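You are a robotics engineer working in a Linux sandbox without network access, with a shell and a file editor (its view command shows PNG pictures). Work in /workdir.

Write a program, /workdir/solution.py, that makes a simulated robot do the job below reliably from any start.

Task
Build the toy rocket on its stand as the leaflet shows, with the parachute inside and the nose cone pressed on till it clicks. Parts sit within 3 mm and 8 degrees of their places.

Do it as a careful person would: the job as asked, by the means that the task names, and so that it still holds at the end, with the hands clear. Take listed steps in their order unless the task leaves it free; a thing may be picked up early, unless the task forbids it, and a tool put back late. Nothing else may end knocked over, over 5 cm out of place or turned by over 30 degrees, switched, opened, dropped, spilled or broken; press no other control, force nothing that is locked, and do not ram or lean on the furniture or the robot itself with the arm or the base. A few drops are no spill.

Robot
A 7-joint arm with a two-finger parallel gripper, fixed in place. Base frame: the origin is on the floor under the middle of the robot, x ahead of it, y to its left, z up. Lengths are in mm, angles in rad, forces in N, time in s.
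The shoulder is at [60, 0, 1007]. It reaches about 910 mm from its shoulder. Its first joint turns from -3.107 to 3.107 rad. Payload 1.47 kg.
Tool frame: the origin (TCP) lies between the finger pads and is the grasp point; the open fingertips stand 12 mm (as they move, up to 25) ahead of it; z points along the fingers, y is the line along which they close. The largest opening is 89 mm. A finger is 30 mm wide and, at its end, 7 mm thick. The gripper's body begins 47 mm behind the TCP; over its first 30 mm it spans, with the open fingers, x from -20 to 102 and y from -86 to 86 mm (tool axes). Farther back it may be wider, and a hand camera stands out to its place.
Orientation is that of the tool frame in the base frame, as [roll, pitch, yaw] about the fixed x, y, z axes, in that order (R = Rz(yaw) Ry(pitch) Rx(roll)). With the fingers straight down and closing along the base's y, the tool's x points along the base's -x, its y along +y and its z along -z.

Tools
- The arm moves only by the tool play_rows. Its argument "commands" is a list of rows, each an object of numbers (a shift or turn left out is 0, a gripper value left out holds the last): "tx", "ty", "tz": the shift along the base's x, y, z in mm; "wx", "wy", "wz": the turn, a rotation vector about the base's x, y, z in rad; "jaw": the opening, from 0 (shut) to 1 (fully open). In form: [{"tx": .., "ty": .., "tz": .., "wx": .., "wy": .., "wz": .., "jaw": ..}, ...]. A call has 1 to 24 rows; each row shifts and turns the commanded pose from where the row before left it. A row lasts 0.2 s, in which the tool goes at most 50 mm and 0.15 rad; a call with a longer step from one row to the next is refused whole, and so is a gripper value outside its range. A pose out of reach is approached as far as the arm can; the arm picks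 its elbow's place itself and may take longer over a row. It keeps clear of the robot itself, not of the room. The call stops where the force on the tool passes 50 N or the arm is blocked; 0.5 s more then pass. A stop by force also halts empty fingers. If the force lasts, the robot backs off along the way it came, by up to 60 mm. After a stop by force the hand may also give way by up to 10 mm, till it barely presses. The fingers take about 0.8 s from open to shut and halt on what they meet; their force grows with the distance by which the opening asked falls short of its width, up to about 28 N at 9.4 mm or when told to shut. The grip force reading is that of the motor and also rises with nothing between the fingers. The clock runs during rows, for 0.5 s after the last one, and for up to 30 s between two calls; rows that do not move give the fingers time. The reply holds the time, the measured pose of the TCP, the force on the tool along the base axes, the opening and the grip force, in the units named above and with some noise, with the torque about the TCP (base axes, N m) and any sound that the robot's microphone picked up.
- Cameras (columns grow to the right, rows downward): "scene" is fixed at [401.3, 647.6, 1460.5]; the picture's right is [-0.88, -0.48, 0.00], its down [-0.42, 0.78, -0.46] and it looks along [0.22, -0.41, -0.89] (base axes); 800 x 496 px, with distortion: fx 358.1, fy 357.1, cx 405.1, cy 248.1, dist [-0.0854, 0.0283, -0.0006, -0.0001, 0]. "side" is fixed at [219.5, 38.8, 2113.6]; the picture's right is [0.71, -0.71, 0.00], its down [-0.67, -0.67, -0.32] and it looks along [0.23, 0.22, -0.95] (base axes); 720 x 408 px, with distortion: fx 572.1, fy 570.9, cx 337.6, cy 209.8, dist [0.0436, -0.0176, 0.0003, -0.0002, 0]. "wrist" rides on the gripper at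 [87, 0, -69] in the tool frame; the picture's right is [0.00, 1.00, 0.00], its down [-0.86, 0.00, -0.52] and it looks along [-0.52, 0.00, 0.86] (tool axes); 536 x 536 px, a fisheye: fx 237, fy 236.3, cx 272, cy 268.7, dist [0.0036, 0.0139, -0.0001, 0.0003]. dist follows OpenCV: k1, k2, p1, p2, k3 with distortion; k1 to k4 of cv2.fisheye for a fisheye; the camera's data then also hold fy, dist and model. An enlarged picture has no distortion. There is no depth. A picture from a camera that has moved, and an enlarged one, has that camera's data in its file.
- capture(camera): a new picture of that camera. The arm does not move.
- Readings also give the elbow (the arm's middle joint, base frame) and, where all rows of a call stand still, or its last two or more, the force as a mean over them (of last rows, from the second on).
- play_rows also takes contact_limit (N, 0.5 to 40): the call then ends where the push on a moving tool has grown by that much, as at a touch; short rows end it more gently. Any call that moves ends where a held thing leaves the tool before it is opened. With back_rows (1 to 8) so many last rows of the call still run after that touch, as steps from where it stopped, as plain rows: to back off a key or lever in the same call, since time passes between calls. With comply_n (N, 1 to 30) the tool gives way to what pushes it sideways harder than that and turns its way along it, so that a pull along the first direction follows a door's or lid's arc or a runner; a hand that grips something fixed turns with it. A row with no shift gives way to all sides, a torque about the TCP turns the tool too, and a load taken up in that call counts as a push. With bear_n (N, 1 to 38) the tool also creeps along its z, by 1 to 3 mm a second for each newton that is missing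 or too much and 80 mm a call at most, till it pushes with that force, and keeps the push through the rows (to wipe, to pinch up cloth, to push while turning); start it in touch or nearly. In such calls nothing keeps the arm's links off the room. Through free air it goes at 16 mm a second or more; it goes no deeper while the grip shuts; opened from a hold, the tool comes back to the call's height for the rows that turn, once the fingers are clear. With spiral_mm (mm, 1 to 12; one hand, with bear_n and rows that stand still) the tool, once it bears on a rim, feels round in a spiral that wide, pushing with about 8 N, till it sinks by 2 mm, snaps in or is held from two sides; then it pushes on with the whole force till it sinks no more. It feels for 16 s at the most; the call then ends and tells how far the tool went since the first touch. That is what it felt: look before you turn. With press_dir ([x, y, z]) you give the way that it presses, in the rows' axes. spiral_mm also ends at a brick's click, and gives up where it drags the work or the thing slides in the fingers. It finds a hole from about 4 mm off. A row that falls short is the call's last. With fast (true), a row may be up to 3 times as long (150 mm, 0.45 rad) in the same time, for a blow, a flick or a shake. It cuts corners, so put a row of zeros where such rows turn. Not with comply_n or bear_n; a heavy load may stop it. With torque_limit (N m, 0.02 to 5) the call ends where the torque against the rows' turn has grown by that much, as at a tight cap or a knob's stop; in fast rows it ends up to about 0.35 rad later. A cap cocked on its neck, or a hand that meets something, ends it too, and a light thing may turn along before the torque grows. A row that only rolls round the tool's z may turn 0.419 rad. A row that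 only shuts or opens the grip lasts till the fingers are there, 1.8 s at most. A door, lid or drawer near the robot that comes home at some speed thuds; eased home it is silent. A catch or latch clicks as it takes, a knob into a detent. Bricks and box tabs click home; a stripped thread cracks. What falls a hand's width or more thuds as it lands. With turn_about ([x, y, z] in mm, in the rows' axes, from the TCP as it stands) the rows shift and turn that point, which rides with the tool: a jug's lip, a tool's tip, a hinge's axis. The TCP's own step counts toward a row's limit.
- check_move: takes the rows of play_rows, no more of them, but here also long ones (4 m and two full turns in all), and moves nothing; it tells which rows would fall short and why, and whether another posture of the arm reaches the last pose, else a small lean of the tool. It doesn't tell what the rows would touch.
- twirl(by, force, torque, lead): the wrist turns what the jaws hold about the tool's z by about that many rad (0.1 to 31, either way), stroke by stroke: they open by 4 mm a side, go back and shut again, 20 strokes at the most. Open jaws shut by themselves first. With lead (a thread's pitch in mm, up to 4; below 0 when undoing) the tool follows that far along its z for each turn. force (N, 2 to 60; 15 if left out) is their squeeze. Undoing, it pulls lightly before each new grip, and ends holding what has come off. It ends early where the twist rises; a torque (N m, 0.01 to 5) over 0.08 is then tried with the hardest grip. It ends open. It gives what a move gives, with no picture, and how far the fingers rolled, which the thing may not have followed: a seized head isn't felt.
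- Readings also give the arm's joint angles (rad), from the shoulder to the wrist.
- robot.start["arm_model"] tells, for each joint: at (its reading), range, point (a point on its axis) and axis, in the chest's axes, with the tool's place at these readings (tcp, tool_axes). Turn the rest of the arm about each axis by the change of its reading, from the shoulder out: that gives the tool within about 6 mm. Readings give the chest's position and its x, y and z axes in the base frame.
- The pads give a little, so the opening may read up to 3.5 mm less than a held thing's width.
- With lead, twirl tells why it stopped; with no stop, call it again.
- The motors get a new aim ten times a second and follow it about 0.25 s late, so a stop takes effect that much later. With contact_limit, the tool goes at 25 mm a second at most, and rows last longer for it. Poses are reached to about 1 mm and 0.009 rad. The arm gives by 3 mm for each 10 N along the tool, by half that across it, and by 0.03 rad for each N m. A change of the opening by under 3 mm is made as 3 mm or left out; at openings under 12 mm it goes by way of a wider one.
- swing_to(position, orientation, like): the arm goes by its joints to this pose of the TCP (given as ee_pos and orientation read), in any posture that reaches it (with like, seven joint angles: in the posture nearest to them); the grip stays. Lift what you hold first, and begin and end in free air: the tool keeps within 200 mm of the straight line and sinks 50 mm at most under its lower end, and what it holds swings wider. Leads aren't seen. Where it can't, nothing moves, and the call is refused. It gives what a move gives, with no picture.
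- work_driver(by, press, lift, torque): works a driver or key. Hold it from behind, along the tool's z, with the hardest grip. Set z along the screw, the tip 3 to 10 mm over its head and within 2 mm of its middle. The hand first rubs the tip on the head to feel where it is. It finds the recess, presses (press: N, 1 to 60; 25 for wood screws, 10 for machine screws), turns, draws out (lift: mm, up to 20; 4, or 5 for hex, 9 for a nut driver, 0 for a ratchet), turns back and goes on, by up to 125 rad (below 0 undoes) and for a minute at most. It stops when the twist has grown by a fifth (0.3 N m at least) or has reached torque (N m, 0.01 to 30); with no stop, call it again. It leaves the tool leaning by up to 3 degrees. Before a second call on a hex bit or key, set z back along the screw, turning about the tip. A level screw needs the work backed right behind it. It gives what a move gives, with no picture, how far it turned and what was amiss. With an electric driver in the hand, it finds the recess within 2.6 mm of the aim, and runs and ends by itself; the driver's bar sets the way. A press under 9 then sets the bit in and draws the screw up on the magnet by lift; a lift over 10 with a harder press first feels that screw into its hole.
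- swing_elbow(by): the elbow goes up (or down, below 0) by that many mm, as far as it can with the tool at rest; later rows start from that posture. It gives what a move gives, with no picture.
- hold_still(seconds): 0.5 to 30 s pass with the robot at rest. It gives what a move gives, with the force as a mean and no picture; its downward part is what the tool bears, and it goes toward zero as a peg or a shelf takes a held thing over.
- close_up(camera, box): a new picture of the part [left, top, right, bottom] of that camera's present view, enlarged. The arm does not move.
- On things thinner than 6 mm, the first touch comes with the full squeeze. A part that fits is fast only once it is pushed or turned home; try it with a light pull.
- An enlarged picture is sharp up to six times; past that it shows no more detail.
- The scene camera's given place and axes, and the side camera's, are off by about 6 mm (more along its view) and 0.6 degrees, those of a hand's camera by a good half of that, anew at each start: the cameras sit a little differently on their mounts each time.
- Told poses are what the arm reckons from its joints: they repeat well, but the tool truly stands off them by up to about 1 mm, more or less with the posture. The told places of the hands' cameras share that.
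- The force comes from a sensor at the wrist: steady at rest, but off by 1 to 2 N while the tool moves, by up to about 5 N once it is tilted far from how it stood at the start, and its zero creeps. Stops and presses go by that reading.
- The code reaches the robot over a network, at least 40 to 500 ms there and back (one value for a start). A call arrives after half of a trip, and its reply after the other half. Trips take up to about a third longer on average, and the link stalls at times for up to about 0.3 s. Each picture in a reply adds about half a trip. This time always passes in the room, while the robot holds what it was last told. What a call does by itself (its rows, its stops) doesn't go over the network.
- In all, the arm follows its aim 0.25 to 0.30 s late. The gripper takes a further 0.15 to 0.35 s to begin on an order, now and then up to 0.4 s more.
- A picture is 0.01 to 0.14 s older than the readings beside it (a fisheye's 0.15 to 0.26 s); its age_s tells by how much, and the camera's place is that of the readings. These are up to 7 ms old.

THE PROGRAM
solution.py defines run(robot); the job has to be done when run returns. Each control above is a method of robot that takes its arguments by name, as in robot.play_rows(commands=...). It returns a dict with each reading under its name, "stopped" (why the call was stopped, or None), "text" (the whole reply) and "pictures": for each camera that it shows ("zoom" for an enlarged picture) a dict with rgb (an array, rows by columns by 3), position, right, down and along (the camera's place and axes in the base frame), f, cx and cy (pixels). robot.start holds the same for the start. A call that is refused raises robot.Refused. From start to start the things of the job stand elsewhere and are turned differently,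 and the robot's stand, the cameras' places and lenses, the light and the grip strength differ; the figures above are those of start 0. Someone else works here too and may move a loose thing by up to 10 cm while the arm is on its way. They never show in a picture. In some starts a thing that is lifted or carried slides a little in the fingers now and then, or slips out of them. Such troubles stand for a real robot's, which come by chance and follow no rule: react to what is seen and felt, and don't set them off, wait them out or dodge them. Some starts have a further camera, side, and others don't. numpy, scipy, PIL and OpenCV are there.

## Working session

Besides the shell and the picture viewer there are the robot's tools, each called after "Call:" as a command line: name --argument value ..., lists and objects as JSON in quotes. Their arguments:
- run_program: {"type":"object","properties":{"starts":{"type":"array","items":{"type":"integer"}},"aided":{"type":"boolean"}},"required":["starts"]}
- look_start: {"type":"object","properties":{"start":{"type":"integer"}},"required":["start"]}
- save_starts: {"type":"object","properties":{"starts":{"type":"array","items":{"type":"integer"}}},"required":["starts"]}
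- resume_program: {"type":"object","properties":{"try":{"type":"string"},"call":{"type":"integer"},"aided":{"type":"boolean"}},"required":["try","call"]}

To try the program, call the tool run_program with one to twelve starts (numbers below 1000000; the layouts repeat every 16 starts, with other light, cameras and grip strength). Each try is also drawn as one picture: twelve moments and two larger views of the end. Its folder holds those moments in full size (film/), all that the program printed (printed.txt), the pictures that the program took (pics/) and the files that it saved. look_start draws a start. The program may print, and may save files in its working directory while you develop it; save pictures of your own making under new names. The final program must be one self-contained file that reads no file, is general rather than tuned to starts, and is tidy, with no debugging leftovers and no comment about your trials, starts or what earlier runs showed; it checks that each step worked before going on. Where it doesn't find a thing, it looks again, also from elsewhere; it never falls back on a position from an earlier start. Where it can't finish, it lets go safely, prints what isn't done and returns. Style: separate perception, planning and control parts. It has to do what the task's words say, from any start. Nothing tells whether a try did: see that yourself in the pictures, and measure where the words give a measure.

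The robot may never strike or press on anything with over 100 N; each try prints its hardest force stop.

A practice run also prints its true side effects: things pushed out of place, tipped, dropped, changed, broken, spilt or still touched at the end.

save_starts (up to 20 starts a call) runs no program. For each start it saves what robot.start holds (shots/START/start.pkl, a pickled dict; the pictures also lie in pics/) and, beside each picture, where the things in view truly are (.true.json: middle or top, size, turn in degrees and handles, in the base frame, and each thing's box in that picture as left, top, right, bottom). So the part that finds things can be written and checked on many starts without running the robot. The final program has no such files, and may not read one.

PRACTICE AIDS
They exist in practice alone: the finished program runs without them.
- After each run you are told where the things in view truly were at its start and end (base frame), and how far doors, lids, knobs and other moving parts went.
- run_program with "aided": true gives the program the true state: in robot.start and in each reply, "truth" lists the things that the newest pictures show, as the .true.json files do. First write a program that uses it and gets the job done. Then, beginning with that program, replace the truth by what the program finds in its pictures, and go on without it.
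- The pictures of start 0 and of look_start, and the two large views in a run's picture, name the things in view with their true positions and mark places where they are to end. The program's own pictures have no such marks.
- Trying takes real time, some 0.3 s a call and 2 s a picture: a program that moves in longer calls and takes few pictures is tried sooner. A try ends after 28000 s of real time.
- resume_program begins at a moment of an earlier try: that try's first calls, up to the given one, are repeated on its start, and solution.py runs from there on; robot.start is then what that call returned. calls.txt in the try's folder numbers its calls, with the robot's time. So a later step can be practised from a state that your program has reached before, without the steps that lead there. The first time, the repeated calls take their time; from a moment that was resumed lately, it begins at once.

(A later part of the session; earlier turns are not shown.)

Call:
run_program --starts '[1,5,6,7,8,10,11,12,13,14,15,9]'

```text
start 1: the program ran to its end; ended at 429 s after 294 calls; force stops 0; side effects: none; picture: runs/020_start1/film.png
truly, at the start (base frame, mm): rocket stand middle [426.0, 325.0, 768.0], turned -51.0 degrees; tail section middle [332.0, 397.0, 776.0], turned 64.0 degrees; rocket fin middle [538.0, 145.0, 778.0], turned -49.0 degrees; rocket fin middle [587.0, 187.0, 778.0], turned -49.0 degrees; rocket fin middle [594.0, 82.0, 778.0], turned -49.0 degrees; rocket fin middle [642.0, 124.0, 778.0], turned -49.0 degrees; body tube middle [342.0, 571.0, 787.0], turned 151.0 degrees; rolled parachute middle [226.0, 427.0, 771.0], turned 74.0 degrees; nose cone middle [245.0, 522.0, 759.0], turned -64.0 degrees; fin holder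 middle [589.0, 136.0, 752.0], turned -49.0 degrees
truly, at the end (base frame, mm): rocket stand middle [426.0, 325.0, 768.0], turned -51.0 degrees; tail section middle [426.0, 325.0, 802.0], turned 39.0 degrees; rocket fin middle [454.0, 348.0, 795.0], turned 39.0 degrees; rocket fin middle [449.0, 297.0, 795.0], turned -51.0 degrees; rocket fin middle [403.0, 353.0, 795.0], turned 129.0 degrees; rocket fin middle [398.0, 302.0, 795.0], turned -141.0 degrees; body tube middle [426.0, 325.0, 869.0], turned 130.0 degrees; rolled parachute middle [424.0, 326.0, 871.0], turned 35.0 degrees; nose cone middle [426.0, 325.0, 942.0], turned -141.0 degrees; leaflet middle [626.0, 458.0, 873.0], turned -59.0 degrees; fin holder middle [589.0, 135.0, 752.0], turned -49.0 degrees

start 5: the program ran to its end; ended at 530 s after 277 calls; force stops 0; side effects: none; picture: runs/020_start5/film.png
truly, at the start (base frame, mm): rocket stand middle [474.0, 331.0, 768.0], turned -142.0 degrees; tail section middle [383.0, 604.0, 776.0], turned 114.0 degrees; rocket fin middle [516.0, 25.0, 778.0], turned -25.0 degrees; rocket fin middle [542.0, 83.0, 778.0], turned -25.0 degrees; rocket fin middle [592.0, -10.0, 778.0], turned -25.0 degrees; rocket fin middle [619.0, 49.0, 778.0], turned -25.0 degrees; body tube middle [407.0, 464.0, 787.0], turned 100.0 degrees; rolled parachute middle [662.0, 252.0, 771.0], turned 134.0 degrees; nose cone middle [365.0, 262.0, 759.0], turned 131.0 degrees; fin holder middle [566.0, 37.0, 752.0], turned -25.0 degrees
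truly, at the end (base frame, mm): rocket stand middle [474.0, 331.0, 768.0], turned -142.0 degrees; tail section middle [474.0, 331.0, 802.0], turned 129.0 degrees; rocket fin middle [502.0, 354.0, 795.0], turned 39.0 degrees; rocket fin middle [496.0, 303.0, 795.0], turned -51.0 degrees; rocket fin middle [451.0, 359.0, 796.0], turned 129.0 degrees; rocket fin middle [446.0, 308.0, 795.0], turned -141.0 degrees; body tube middle [474.0, 331.0, 869.0], turned 79.0 degrees; rolled parachute middle [476.0, 332.0, 871.0], turned 173.0 degrees; nose cone middle [474.0, 331.0, 942.0], turned -156.0 degrees; leaflet middle [655.0, 480.0, 873.0], turned -47.0 degrees; fin holder middle [566.0, 37.0, 752.0], turned -25.0 degrees

start 6: the program ran to its end; ended at 382 s after 228 calls; force stops 0; side effects: none; picture: runs/020_start6/film.png
truly, at the start (base frame, mm): rocket stand middle [535.0, 245.0, 768.0], turned 148.0 degrees; tail section middle [471.0, 84.0, 776.0], turned -137.0 degrees; rocket fin middle [678.0, 51.0, 778.0], turned -11.0 degrees; rocket fin middle [690.0, 113.0, 778.0], turned -11.0 degrees; rocket fin middle [760.0, 35.0, 778.0], turned -11.0 degrees; rocket fin middle [772.0, 97.0, 778.0], turned -11.0 degrees; body tube middle [351.0, 206.0, 787.0], turned 96.0 degrees; rolled parachute middle [472.0, 382.0, 771.0], turned 97.0 degrees; nose cone middle [405.0, 495.0, 760.0], turned -36.0 degrees; fin holder middle [724.0, 74.0, 752.0], turned -11.0 degrees
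truly, at the end (base frame, mm): rocket stand middle [535.0, 245.0, 768.0], turned 148.0 degrees; tail section middle [535.0, 245.0, 802.0], turned -122.0 degrees; rocket fin middle [763.0, -41.0, 743.0], turned 111.0 degrees; rocket fin middle [565.0, 225.0, 796.0], turned -33.0 degrees; rocket fin middle [504.0, 265.0, 795.0], turned 148.0 degrees; rocket fin middle [515.0, 214.0, 795.0], turned -123.0 degrees; body tube middle [351.0, 206.0, 787.0], turned 96.0 degrees; rolled parachute middle [472.0, 382.0, 771.0], turned 97.0 degrees; nose cone middle [405.0, 495.0, 760.0], turned -36.0 degrees; fin holder middle [724.0, 74.0, 752.0], turned -11.0 degrees
Trying again: the fin has slid in the fingers
Trying again: the fin slipped out of the fingers
Trying again: the fin is not where it was
Trying again: there is no way to grip the fin
Trying again: there is no way to grip the fin
Trying again: there is no way to grip the fin
Trying again: there is no way to grip the fin
Trying again: there is no way to grip the fin
Trying again: there is no way to grip the fin
Not done: there is no way to grip the fin

start 7: the program ran to its end; ended at 544 s after 345 calls; force stops 0; side effects: none; picture: runs/020_start7/film.png
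truly, at the start (base frame, mm): rocket stand middle [587.0, 165.0, 768.0], turned -86.0 degrees; tail section middle [544.0, 9.0, 776.0], turned 71.0 degrees; rocket fin middle [647.0, -25.0, 778.0], turned -44.0 degrees; rocket fin middle [691.0, 21.0, 778.0], turned -44.0 degrees; rocket fin middle [708.0, -83.0, 778.0], turned -44.0 degrees; rocket fin middle [752.0, -37.0, 778.0], turned -44.0 degrees; body tube middle [469.0, 344.0, 787.0], turned 5.0 degrees; rolled parachute middle [378.0, 217.0, 771.0], turned -100.0 degrees; nose cone middle [648.0, 343.0, 759.0], turned 42.0 degrees; fin holder middle [699.0, -30.0, 752.0], turned -44.0 degrees
truly, at the end (base frame, mm): rocket stand middle [587.0, 165.0, 768.0], turned -86.0 degrees; tail section middle [587.0, 165.0, 802.0], turned 94.0 degrees; rocket fin middle [623.0, 167.0, 796.0], turned 4.0 degrees; rocket fin middle [584.0, 201.0, 795.0], turned 94.0 degrees; rocket fin middle [589.0, 129.0, 795.0], turned -86.0 degrees; rocket fin middle [550.0, 163.0, 795.0], turned -176.0 degrees; body tube middle [587.0, 165.0, 869.0], turned -22.0 degrees; rolled parachute middle [588.0, 166.0, 871.0], turned -109.0 degrees; nose cone middle [587.0, 165.0, 942.0], turned 125.0 degrees; fin holder middle [699.0, -30.0, 752.0], turned -44.0 degrees
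Trying again: the fin has slid in the fingers

start 8: the program ran to its end; ended at 505 s after 345 calls; force stops 0; side effects: none; picture: runs/020_start8/film.png
truly, at the start (base frame, mm): rocket stand middle [653.0, 223.0, 768.0], turned -50.0 degrees; tail section middle [552.0, 112.0, 776.0], turned 66.0 degrees; rocket fin middle [641.0, -9.0, 778.0], turned -65.0 degrees; rocket fin middle [699.0, 18.0, 778.0], turned -65.0 degrees; rocket fin middle [676.0, -85.0, 778.0], turned -65.0 degrees; rocket fin middle [734.0, -58.0, 778.0], turned -65.0 degrees; body tube middle [553.0, 378.0, 787.0], turned 175.0 degrees; rolled parachute middle [315.0, 397.0, 771.0], turned -139.0 degrees; nose cone middle [383.0, 253.0, 759.0], turned -44.0 degrees
truly, at the end (base frame, mm): rocket stand middle [653.0, 223.0, 768.0], turned -50.0 degrees; tail section middle [653.0, 223.0, 802.0], turned 41.0 degrees; rocket fin middle [680.0, 247.0, 795.0], turned 41.0 degrees; rocket fin middle [629.0, 251.0, 795.0], turned 131.0 degrees; rocket fin middle [676.0, 196.0, 795.0], turned -49.0 degrees; rocket fin middle [626.0, 199.0, 795.0], turned -139.0 degrees; body tube middle [653.0, 223.0, 869.0], turned 171.0 degrees; rolled parachute middle [654.0, 224.0, 871.0], turned -172.0 degrees; nose cone middle [653.0, 223.0, 942.0], turned 15.0 degrees; fin holder middle [687.0, -33.0, 752.0], turned -65.0 degrees
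Trying again: the tail section is not where it was
Trying again: a move was stopped: stopped in row 6: the held thing left the tool; the commanded pose is now the measured one
Trying again: the nose cone slipped out of the fingers

start 10: the program ran to its end; ended at 512 s after 308 calls; force stops 0; side effects: none; picture: runs/020_start10/film.png
truly, at the start (base frame, mm): rocket stand middle [405.0, 414.0, 768.0], turned -115.0 degrees; tail section middle [261.0, 459.0, 776.0], turned -151.0 degrees; rocket fin middle [633.0, 332.0, 778.0], turned -62.0 degrees; rocket fin middle [690.0, 361.0, 778.0], turned -62.0 degrees; rocket fin middle [672.0, 257.0, 778.0], turned -62.0 degrees; rocket fin middle [728.0, 287.0, 778.0], turned -62.0 degrees; body tube middle [317.0, 573.0, 787.0], turned -154.0 degrees; rolled parachute middle [599.0, 215.0, 771.0], turned 100.0 degrees; nose cone middle [569.0, 415.0, 759.0], turned 161.0 degrees; fin holder middle [680.0, 310.0, 752.0], turned -62.0 degrees
truly, at the end (base frame, mm): rocket stand middle [405.0, 414.0, 768.0], turned -115.0 degrees; tail section middle [406.0, 414.0, 802.0], turned 155.0 degrees; rocket fin middle [421.0, 446.0, 795.0], turned 65.0 degrees; rocket fin middle [373.0, 429.0, 795.0], turned 155.0 degrees; rocket fin middle [438.0, 398.0, 795.0], turned -25.0 degrees; rocket fin middle [390.0, 381.0, 795.0], turned -115.0 degrees; body tube middle [405.0, 414.0, 869.0], turned -164.0 degrees; rolled parachute middle [405.0, 416.0, 871.0], turned 131.0 degrees; nose cone middle [405.0, 414.0, 942.0], turned -177.0 degrees

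start 11: the program ran to its end; ended at 462 s after 311 calls; force stops 0; side effects: none; picture: runs/020_start11/film.png
truly, at the start (base frame, mm): rocket stand middle [416.0, 213.0, 768.0], turned -36.0 degrees; tail section middle [328.0, 385.0, 776.0], turned 163.0 degrees; rocket fin middle [579.0, 47.0, 778.0], turned -38.0 degrees; rocket fin middle [618.0, 98.0, 778.0], turned -38.0 degrees; rocket fin middle [646.0, -4.0, 778.0], turned -38.0 degrees; rocket fin middle [685.0, 46.0, 778.0], turned -38.0 degrees; body tube middle [516.0, 322.0, 787.0], turned 118.0 degrees; rolled parachute middle [256.0, 250.0, 771.0], turned 16.0 degrees; nose cone middle [457.0, 395.0, 759.0], turned 172.0 degrees
truly, at the end (base frame, mm): rocket stand middle [417.0, 213.0, 768.0], turned -36.0 degrees; tail section middle [417.0, 213.0, 802.0], turned 143.0 degrees; rocket fin middle [438.0, 242.0, 795.0], turned 53.0 degrees; rocket fin middle [445.0, 192.0, 795.0], turned -37.0 degrees; rocket fin middle [388.0, 235.0, 795.0], turned 143.0 degrees; rocket fin middle [395.0, 184.0, 795.0], turned -127.0 degrees; body tube middle [417.0, 213.0, 869.0], turned 125.0 degrees; rolled parachute middle [418.0, 214.0, 871.0], turned 6.0 degrees; nose cone middle [417.0, 213.0, 942.0], turned 143.0 degrees; fin holder middle [630.0, 47.0, 752.0], turned -38.0 degrees; leaflet middle [722.0, 465.0, 873.0], turned -43.0 degrees
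Trying again: a move was stopped: stopped in row 3: the held thing left the tool; the commanded pose is now the measured one

start 12: the program ran to its end; ended at 477 s after 282 calls; force stops 0; side effects: none; picture: runs/020_start12/film.png
truly, at the start (base frame, mm): rocket stand middle [536.0, -94.0, 768.0], turned 4.0 degrees; tail section middle [346.0, 241.0, 776.0], turned -15.0 degrees; rocket fin middle [427.0, -248.0, 778.0], turned -82.0 degrees; rocket fin middle [490.0, -240.0, 778.0], turned -82.0 degrees; rocket fin middle [438.0, -332.0, 778.0], turned -82.0 degrees; rocket fin middle [502.0, -323.0, 778.0], turned -82.0 degrees; body tube middle [415.0, 182.0, 787.0], turned -30.0 degrees; rolled parachute middle [321.0, 17.0, 771.0], turned -21.0 degrees; nose cone middle [414.0, -5.0, 759.0], turned -85.0 degrees; fin holder middle [464.0, -284.0, 752.0], turned -82.0 degrees
truly, at the end (base frame, mm): rocket stand middle [536.0, -94.0, 768.0], turned 4.0 degrees; tail section middle [536.0, -94.0, 802.0], turned 3.0 degrees; rocket fin middle [572.0, -92.0, 795.0], turned 4.0 degrees; rocket fin middle [538.0, -130.0, 795.0], turned -87.0 degrees; rocket fin middle [534.0, -58.0, 795.0], turned 93.0 degrees; rocket fin middle [500.0, -96.0, 795.0], turned -176.0 degrees; body tube middle [536.0, -94.0, 869.0], turned -69.0 degrees; rolled parachute middle [539.0, -95.0, 871.0], turned -35.0 degrees; nose cone middle [536.0, -94.0, 942.0], turned 126.0 degrees; fin holder middle [464.0, -284.0, 752.0], turned -82.0 degrees; leaflet middle [780.0, -208.0, 873.0], turned -81.0 degrees

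start 13: the program ran to its end; ended at 357 s after 218 calls; force stops 0; side effects: none; picture: runs/020_start13/film.png
truly, at the start (base frame, mm): rocket stand middle [488.0, 422.0, 768.0], turned -36.0 degrees; tail section middle [543.0, 124.0, 776.0], turned -52.0 degrees; rocket fin middle [700.0, 63.0, 778.0], turned -7.0 degrees; rocket fin middle [708.0, 126.0, 778.0], turned -7.0 degrees; rocket fin middle [783.0, 52.0, 778.0], turned -7.0 degrees; rocket fin middle [792.0, 115.0, 778.0], turned -7.0 degrees; body tube middle [554.0, 237.0, 787.0], turned -1.0 degrees; rolled parachute middle [359.0, 393.0, 771.0], turned -137.0 degrees; nose cone middle [651.0, 369.0, 760.0], turned -83.0 degrees
truly, at the end (base frame, mm): rocket stand middle [488.0, 422.0, 768.0], turned -36.0 degrees; tail section middle [488.0, 422.0, 802.0], turned -34.0 degrees; rocket fin middle [806.0, 80.0, 757.0], turned 126.0 degrees; rocket fin middle [459.0, 443.0, 796.0], turned 144.0 degrees; rocket fin middle [468.0, 392.0, 795.0], turned -124.0 degrees; rocket fin middle [572.0, 331.0, 743.0], turned 72.0 degrees; body tube middle [554.0, 237.0, 787.0], turned -1.0 degrees; rolled parachute middle [359.0, 393.0, 771.0], turned -137.0 degrees; nose cone middle [671.0, 400.0, 760.0], turned 51.0 degrees
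Trying again: the fin slipped out of the fingers
Trying again: the fin slipped out of the fingers
Trying again: there is no way to grip the fin
Trying again: there is no way to grip the fin
Trying again: there is no way to grip the fin
Trying again: there is no way to grip the fin
Trying again: there is no way to grip the fin
Trying again: there is no way to grip the fin
Trying again: there is no way to grip the fin
Not done: there is no way to grip the fin

start 14: the program ran to its end; ended at 479 s after 313 calls; force stops 0; side effects: none; picture: runs/020_start14/film.png
truly, at the start (base frame, mm): rocket stand middle [438.0, 527.0, 768.0], turned -30.0 degrees; tail section middle [556.0, 288.0, 776.0], turned 172.0 degrees; rocket fin middle [636.0, 214.0, 778.0], turned -53.0 degrees; rocket fin middle [687.0, 252.0, 778.0], turned -53.0 degrees; rocket fin middle [686.0, 147.0, 778.0], turned -53.0 degrees; rocket fin middle [737.0, 185.0, 778.0], turned -53.0 degrees; body tube middle [184.0, 424.0, 787.0], turned -148.0 degrees; rolled parachute middle [590.0, 423.0, 771.0], turned 168.0 degrees; nose cone middle [369.0, 383.0, 759.0], turned -155.0 degrees
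truly, at the end (base frame, mm): rocket stand middle [438.0, 527.0, 768.0], turned -30.0 degrees; tail section middle [438.0, 527.0, 802.0], turned -118.0 degrees; rocket fin middle [455.0, 559.0, 795.0], turned 62.0 degrees; rocket fin middle [406.0, 544.0, 795.0], turned 151.0 degrees; rocket fin middle [470.0, 509.0, 795.0], turned -28.0 degrees; rocket fin middle [421.0, 495.0, 795.0], turned -118.0 degrees; body tube middle [438.0, 527.0, 869.0], turned -162.0 degrees; rolled parachute middle [441.0, 526.0, 871.0], turned -174.0 degrees; nose cone middle [438.0, 527.0, 942.0], turned -119.0 degrees

start 15: the program ran to its end; ended at 495 s after 311 calls; force stops 0; side effects: none; picture: runs/020_start15/film.png
truly, at the start (base frame, mm): rocket stand middle [501.0, 162.0, 768.0], turned -123.0 degrees; tail section middle [334.0, 277.0, 776.0], turned 177.0 degrees; rocket fin middle [707.0, 15.0, 778.0], turned -45.0 degrees; rocket fin middle [752.0, 60.0, 778.0], turned -45.0 degrees; rocket fin middle [766.0, -44.0, 778.0], turned -45.0 degrees; rocket fin middle [811.0, 1.0, 778.0], turned -45.0 degrees; body tube middle [297.0, 478.0, 787.0], turned 110.0 degrees; rolled parachute middle [455.0, 356.0, 771.0], turned -117.0 degrees; nose cone middle [557.0, 347.0, 760.0], turned -22.0 degrees
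truly, at the end (base frame, mm): rocket stand middle [501.0, 162.0, 768.0], turned -123.0 degrees; tail section middle [501.0, 162.0, 802.0], turned 146.0 degrees; rocket fin middle [521.0, 192.0, 795.0], turned 56.0 degrees; rocket fin middle [531.0, 142.0, 795.0], turned -34.0 degrees; rocket fin middle [471.0, 182.0, 795.0], turned 146.0 degrees; rocket fin middle [480.0, 132.0, 795.0], turned -124.0 degrees; body tube middle [501.0, 162.0, 869.0], turned 76.0 degrees; rolled parachute middle [503.0, 163.0, 871.0], turned -138.0 degrees; nose cone middle [501.0, 162.0, 942.0], turned -99.0 degrees; fin holder middle [758.0, 8.0, 752.0], turned -45.0 degrees
Trying again: the tail section is not where it was

start 9: the program ran to its end; ended at 543 s after 293 calls; force stops 0; side effects: none; picture: runs/020_start9/film.png
truly, at the start (base frame, mm): rocket stand middle [598.0, 228.0, 768.0], turned -166.0 degrees; tail section middle [311.0, 374.0, 776.0], turned 8.0 degrees; rocket fin middle [722.0, 44.0, 778.0], turned -60.0 degrees; rocket fin middle [777.0, 76.0, 778.0], turned -60.0 degrees; rocket fin middle [763.0, -29.0, 778.0], turned -60.0 degrees; rocket fin middle [819.0, 3.0, 778.0], turned -60.0 degrees; body tube middle [357.0, 438.0, 787.0], turned -126.0 degrees; rolled parachute middle [492.0, 553.0, 771.0], turned 12.0 degrees; nose cone middle [511.0, 361.0, 759.0], turned -85.0 degrees
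truly, at the end (base frame, mm): rocket stand middle [598.0, 228.0, 768.0], turned -166.0 degrees; tail section middle [598.0, 227.0, 802.0], turned 14.0 degrees; rocket fin middle [606.0, 192.0, 796.0], turned -76.0 degrees; rocket fin middle [563.0, 219.0, 795.0], turned -166.0 degrees; rocket fin middle [589.0, 263.0, 795.0], turned 104.0 degrees; rocket fin middle [720.0, 277.0, 743.0], turned 25.0 degrees; body tube middle [357.0, 438.0, 787.0], turned -126.0 degrees; rolled parachute middle [492.0, 553.0, 771.0], turned 12.0 degrees; nose cone middle [511.0, 361.0, 759.0], turned -85.0 degrees; fin holder middle [766.0, 23.0, 752.0], turned -60.0 degrees
Trying again: the fin slipped out of the fingers
Trying again: the fin is not where it was
Trying again: the fin is not where it was
Trying again: the fin is not where it was
Trying again: the fin is not where it was
Trying again: the fin is not where it was
Trying again: the fin is not where it was
Trying again: the fin is not where it was
Trying again: there is no way to grip the fin
Trying again: there is no way to grip the fin
Trying again: the fin is not where it was
Trying again: the fin is not where it was
Trying again: the fin is not where it was
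Not done: the fin is not where it was
```

```bash
cd /workdir/dev; python3 sm.py 020 | sed 's/{Trying again: \(there is no way to grip\|the fin is not where\)[^}]*}//g; s/the commanded pose is now the measured one//g; s/  */ /g' | cut -c1-1000
```

```text
020_start1 | tail: L-0.4 F7/2 h-0.2 | fin: n6 L0.1 F9/5 h-0.8 | fin: n5 L0.8 F7/3 h-0.8 | fin: n6 L-1.5 F7/3 h-0.8 | fin: HELD o039 0.88 [-2.2, 0.0, 3.2] [-0.0, 0.03, 0.0] n6 L-2.5 F6/4 h0.7 PL-1.6 F9/1 h-0.4 | body: HELD o047 0.26 [3.7, 0.1, 37.5] [0.0, -0.21, 0.02] HELD o048 0.22 [3.6, 0.1, 37.5] [-0.0, -0.21, -0.0] L0.3 F7/2 h-0.6 | para: HELD o054 0.98 [-2.4, -0.0, 1.3] [0.0, 0.02, 0.0] L33.9/34 F0/0 h3.0 | nose: L-0.8 F8/2 h-0.6 <#289 heard: snap> PL-0.3 F23/2 h-1.2
020_start5 | tail: L-0.3 F7/3 h0.1 | fin: n5 L0.1 F7/3 h0.2 | fin: HELD o024 0.93 [-0.9, -0.1, 1.0] [-0.0, 0.03, -0.0] n7 L-1.4 F7/4 h0.2 | fin: n6 L-0.0 F6/1 h-0.6 | fin: n6 L-0.1 F8/1 h-0.8 | body: HELD o045 0.27 [1.3, -0.0, 34.6] [-0.0, -0.15, -0.01] L-0.8 F6/1 h-0.7 | para: L34.6/34 F0/0 h-3.6 | nose: L-0.7 F8/1 h0.1 <#272 heard: snap> PL-0.4 F26/2 h-1.0
020_start6 | tail: L0.2 F7/3 h0.2 | fin: n6 L-1.0 F8/5 h-0.6 | fin: HELD o025 0.97 [1.3, -0.0, 2.7] [-0.0, -0.11, -0.0] {Trying again: the fin has slid in the fingers} | fin: n7 L-1.2 F6/3 h-0.9 | fin: n7 L-0.8 F7/2 h-0.9 | fin: <#175 heard: thud stopped in row 7: the held thing left the tool; > {Trying again: the fin slipped out of the fingers} | fin: FIT o042 fin 0.40 | fin: {>> locate fin} | fin: | fin: | fin: | fin: | fin: {Not done: there is no way to grip the fin}
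020_start7 | tail: L0.1 F7/2 h-0.1 | fin: HELD o017 0.88 [-1.2, 0.1, 2.0] [0.0, 0.02, 0.0] n24 L-2.1 F6/3 h0.1 PL-0.7 F11/3 h-0.6 | fin: n8 L-1.1 F7/3 h-0.8 | fin: HELD o034 0.82 [-3.2, 0.1, 4.6] [0.0, 0.04, 0.0] {Trying again: the fin has slid in the fingers} | fin: n5 L-3.9 F11/3 h0.1 PL-1.6 F8/2 h0.1 | fin: n6 L-1.0 F7/3 h0.1 | body: HELD o051 0.27 [3.9, 0.0, 37.6] [0.0, -0.21, 0.0] L-1.1 F7/2 h-0.9 | para: HELD o058 0.98 [-1.8, 0.1, 1.1] [-0.0, 0.02, -0.0] L33.8/34 F0/0 h-3.3 | nose: L-1.2 F8/1 h0.0 <#340 heard: snap> PL-0.3 F22/2 h-1.7Traceback (most recent call last):
  File "/workdir/dev/sm.py", line 23, in <module>
    if m: o.append((f'n{n} ' if n else '')+('P' if 'pushed' in l else '')+f'L{float(m[1]):.1f}'+(f'/{float(m[3]):.0f}' if m[3] and float(m[3]) else '')+f' F{peak:.0f}/{lat:.0f}'); peak=lat=n=0
                                                                              ~~~~~^^^^^^
ValueError: could not convert string to float: 'the'
```

```bash
cd /workdir/dev; sed -i "s/m=re.match(r'PRINT .\* left (\\\\S+) (\\\\S+) ?(\\\\S\*)',l)/m=re.match(r'PRINT [a-z].* left ([-\\\\d.]+) (\\\\S+) ?(\\\\S*)',l)/" sm.py; cat > sm.sh <<'E'
python3 /workdir/dev/sm.py "$@" | sed 's/{Trying again: \(there is no way to grip\)[^}]*}/NG/g; s/; the commanded pose is now the measured one//g; s/Trying again: //g; s/the held thing left the tool/LEFT/g; s/<#[0-9]* heard: snap>/SNAP/g; s/  */ /g' | cut -c1-${W:-1100}
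E
bash sm.sh 020 8 9 10 11 12 13 14 15
```

```text
020_start8 | tail: FIT o009 tail 0.10 {the tail section is not where it was} | tail: FIT o011 tail 0.06 {>> locate tail section} L-0.3 F6/2 h-0.2 | fin: n6 L-0.9 F6/3 h-0.4 | fin: n6 L-0.6 F5/3 h-0.6 | fin: n6 L-0.8 F7/2 h-0.5 | fin: n6 L-1.4 F6/3 h10.0 PL-1.9 F6/1 h-0.6 | body: HELD o052 0.33 [1.3, 0.1, 33.7] [-0.0, -0.14, -0.0] HELD o053 0.69 [0.0, 0.0, 2.8] [-0.0, -0.02, -0.0] L-3.1 F6/2 h-0.5 PL2.3 F5/0 h-0.3 | para: HELD o061 0.97 [-2.6, 0.1, 0.9] [0.0, 0.03, -0.0] L33.9/34 F0/0 h8.1 | nose: <#291 stopped in row 6: LEFT> {a move was stopped: stopped in row 6: LEFT} | nose: {the nose cone slipped out of the fingers} | nose: FIT o069 nose 0.04 {>> locate nose cone} HELD o073 0.99 [3.4, 0.0, 0.0] [-0.0, -0.06, -0.0] L1.1/1 F0/0 h0.5 SNAP PL-0.9 F26/2 h-1.3
020_start9 | tail: L0.2 F6/2 h0.0 | fin: <#56 heard: thud stopped in row 13: LEFT> {the fin slipped out of the fingers} | fin: HELD o021 0.92 [0.6, -0.1, 1.5] [-0.0, -0.06, -0.0] n6 L0.5 F7/4 h-0.8 | fin: n7 L1.6/1 F0/0 h0.1 PL-1.8 F10/3 h1.5 | fin: FIT o035 fin 0.39 {the fin is not where it was} | fin: FIT o038 fin 0.30 {the fin is not where it was} | fin: FIT o041 fin 0.31 {the fin is not where it was} | fin: FIT o044 fin 0.32 {the fin is not where it was} | fin: HELD o048 0.81 [-2.6, 0.1, -0.4] [0.0, 0.07, 0.0] n6 L1.1 F6/2 h0.1 | fin: FIT o054 fin 0.33 {the fin is not where it was} | fin: FIT o057 fin 0.39 {the fin is not where it was} | fin: FIT o060 fin 0.36 {the fin is not where it was} | fin: {>> locate fin} NG | fin: NG | fin: FIT o071 fin 0.41 {the fin is not where it was} | fin: FIT o074 fin 0.36 {the fin is not where it was} | fin: FIT o077 fin 0.39 {the fin is not where it was} {Not done: the fin is not where it was}
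020_start10 | tail: L-0.3 F7/2 h-0.1 | fin: n6 L0.5 F5/2 h-1.5 | fin: n10 L-1.7 F6/3 h-0.5 | fin: n6 L0.1 F6/1 h-0.9 | fin: n7 L-1.5 F6/3 h0.0(o041 0.00) h1.0 | body: HELD o046 0.29 [1.4, 0.2, 34.2] [-0.0, -0.14, 0.0] HELD o047 0.60 [-0.3, -0.0, 2.9] [-0.0, -0.01, 0.0] L-2.9 F7/2 h-0.9 PL2.5 F11/2 h-0.1 | para: L36.0/36 F0/0 h0.0 | nose: L1.1 F6/1 h1.5 SNAP PL-0.1 F30/2 h-1.2
020_start11 | tail: L0.2 F7/1 h-0.1 | fin: n6 L0.5 F9/4 h-0.8 | fin: n6 L-0.1 F6/3 h-1.0 | fin: n6 L-0.4 F7/2 h-0.7 | fin: HELD o038 0.89 [1.3, -0.1, -1.5] [-0.0, -0.01, -0.0] n6 L0.5 F8/3 h-1.1 | body: HELD o045 0.34 [2.0, -0.1, 34.4] [0.0, -0.2, 0.01] HELD o046 0.74 [-0.5, -0.1, 3.4] [0.0, -0.01, 0.0] L-3.0 F8/3 h-0.9 PL2.4 F29/5 <#221 stopped in row 3: LEFT> {a move was stopped: stopped in row 3: LEFT} | body: h0.2 PL2.3 F7/1 h-0.2 | para: L35.5/35 F0/0 h-2.3 | nose: L2.0/1 F0/0 h-0.3 SNAP PL-0.6 F29/3 h-1.3
020_start12 | tail: L-0.2 F8/3 h-0.2 | fin: HELD o017 0.94 [-1.2, 0.2, 1.7] [0.0, 0.02, 0.0] n6 L-1.7 F6/4 h0.6 | fin: n13 L-0.4 F6/2 h-1.1 | fin: n6 L-0.2 F5/1 h-0.5 | fin: n9 L-1.1 F6/3 h-0.7 | body: HELD o045 0.27 [3.6, -0.1, 37.7] [0.0, -0.21, 0.0] HELD o046 0.27 [3.7, 0.1, 36.8] [0.01, -0.2, 0.02] L-0.6 F8/1 h-0.9 | para: L33.9/34 F0/0 h-3.3 | nose: L1.6/1 F0/0 h0.3 SNAP PL-0.3 F32/2 h-1.2
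020_start13 | tail: L-0.1 F6/2 h-0.4 | fin: <#57 heard: thud stopped in row 11: LEFT> {the fin slipped out of the fingers} | fin: {>> locate fin} {>> locate nose cone} n6 L-0.0 F6/3 h-0.3 | fin: n14 L-1.1 F6/2 h-0.4 | fin: <#159 heard: thud stopped in row 5: LEFT> {the fin slipped out of the fingers} | fin: {>> locate fin} FIT o041 fin 0.41 FIT o043 fin 0.30 NG | fin: NG | fin: NG | fin: NG | fin: NG | fin: {>> locate fin} NG | fin: NG {Not done: there is no way to grip the fin}
020_start14 | tail: L-0.1 F6/3 h0.0 | fin: HELD o017 0.91 [-1.7, 0.0, 2.6] [-0.0, 0.03, 0.0] n14 L-1.9 F5/4 h-0.5(o020 0.00) h1.7 | fin: n8 L0.2 F6/2 h-0.7 | fin: n6 L0.4 F6/2 h-0.4 | fin: n9 L-0.7 F5/3 h-0.1 | body: HELD o046 0.30 [0.8, -0.0, 34.1] [0.0, -0.14, 0.0] L-1.6 F7/1 h-0.8 | para: HELD o053 0.97 [-2.6, 0.0, 0.4] [0.0, 0.03, -0.0] L34.6/35 F0/0 h0.1 | nose: L1.3/1 F0/0 h1.2 SNAP PL-0.4 F17/1 h-1.2
020_start15 | tail: FIT o009 tail 0.05 {the tail section is not where it was} | tail: FIT o011 tail 0.04 {>> locate tail section} L0.1 F5/2 h-0.1 | fin: n6 L10.1/11 F0/0 h13.2(o025 0.51) PL-1.5 F14/3 h0.3 | fin: n6 L-0.5 F7/3 h0.1 | fin: n6 L-0.8 F6/1 h-1.2 | fin: n6 L-0.5 F6/1 h-0.6 | body: HELD o052 0.34 [1.2, -0.0, 33.5] [-0.0, -0.14, -0.01] HELD o053 0.24 [3.6, 0.0, 36.0] [0.0, -0.2, 0.0] L-0.9 F6/2 h-0.6 | para: HELD o059 0.98 [-1.9, 0.1, 0.7] [0.0, 0.02, -0.0] L36.1/35 F0/0 h-0.8 | nose: L-0.6 F7/1 h0.3 SNAP PL-0.9 F20/2 h-1.4
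```

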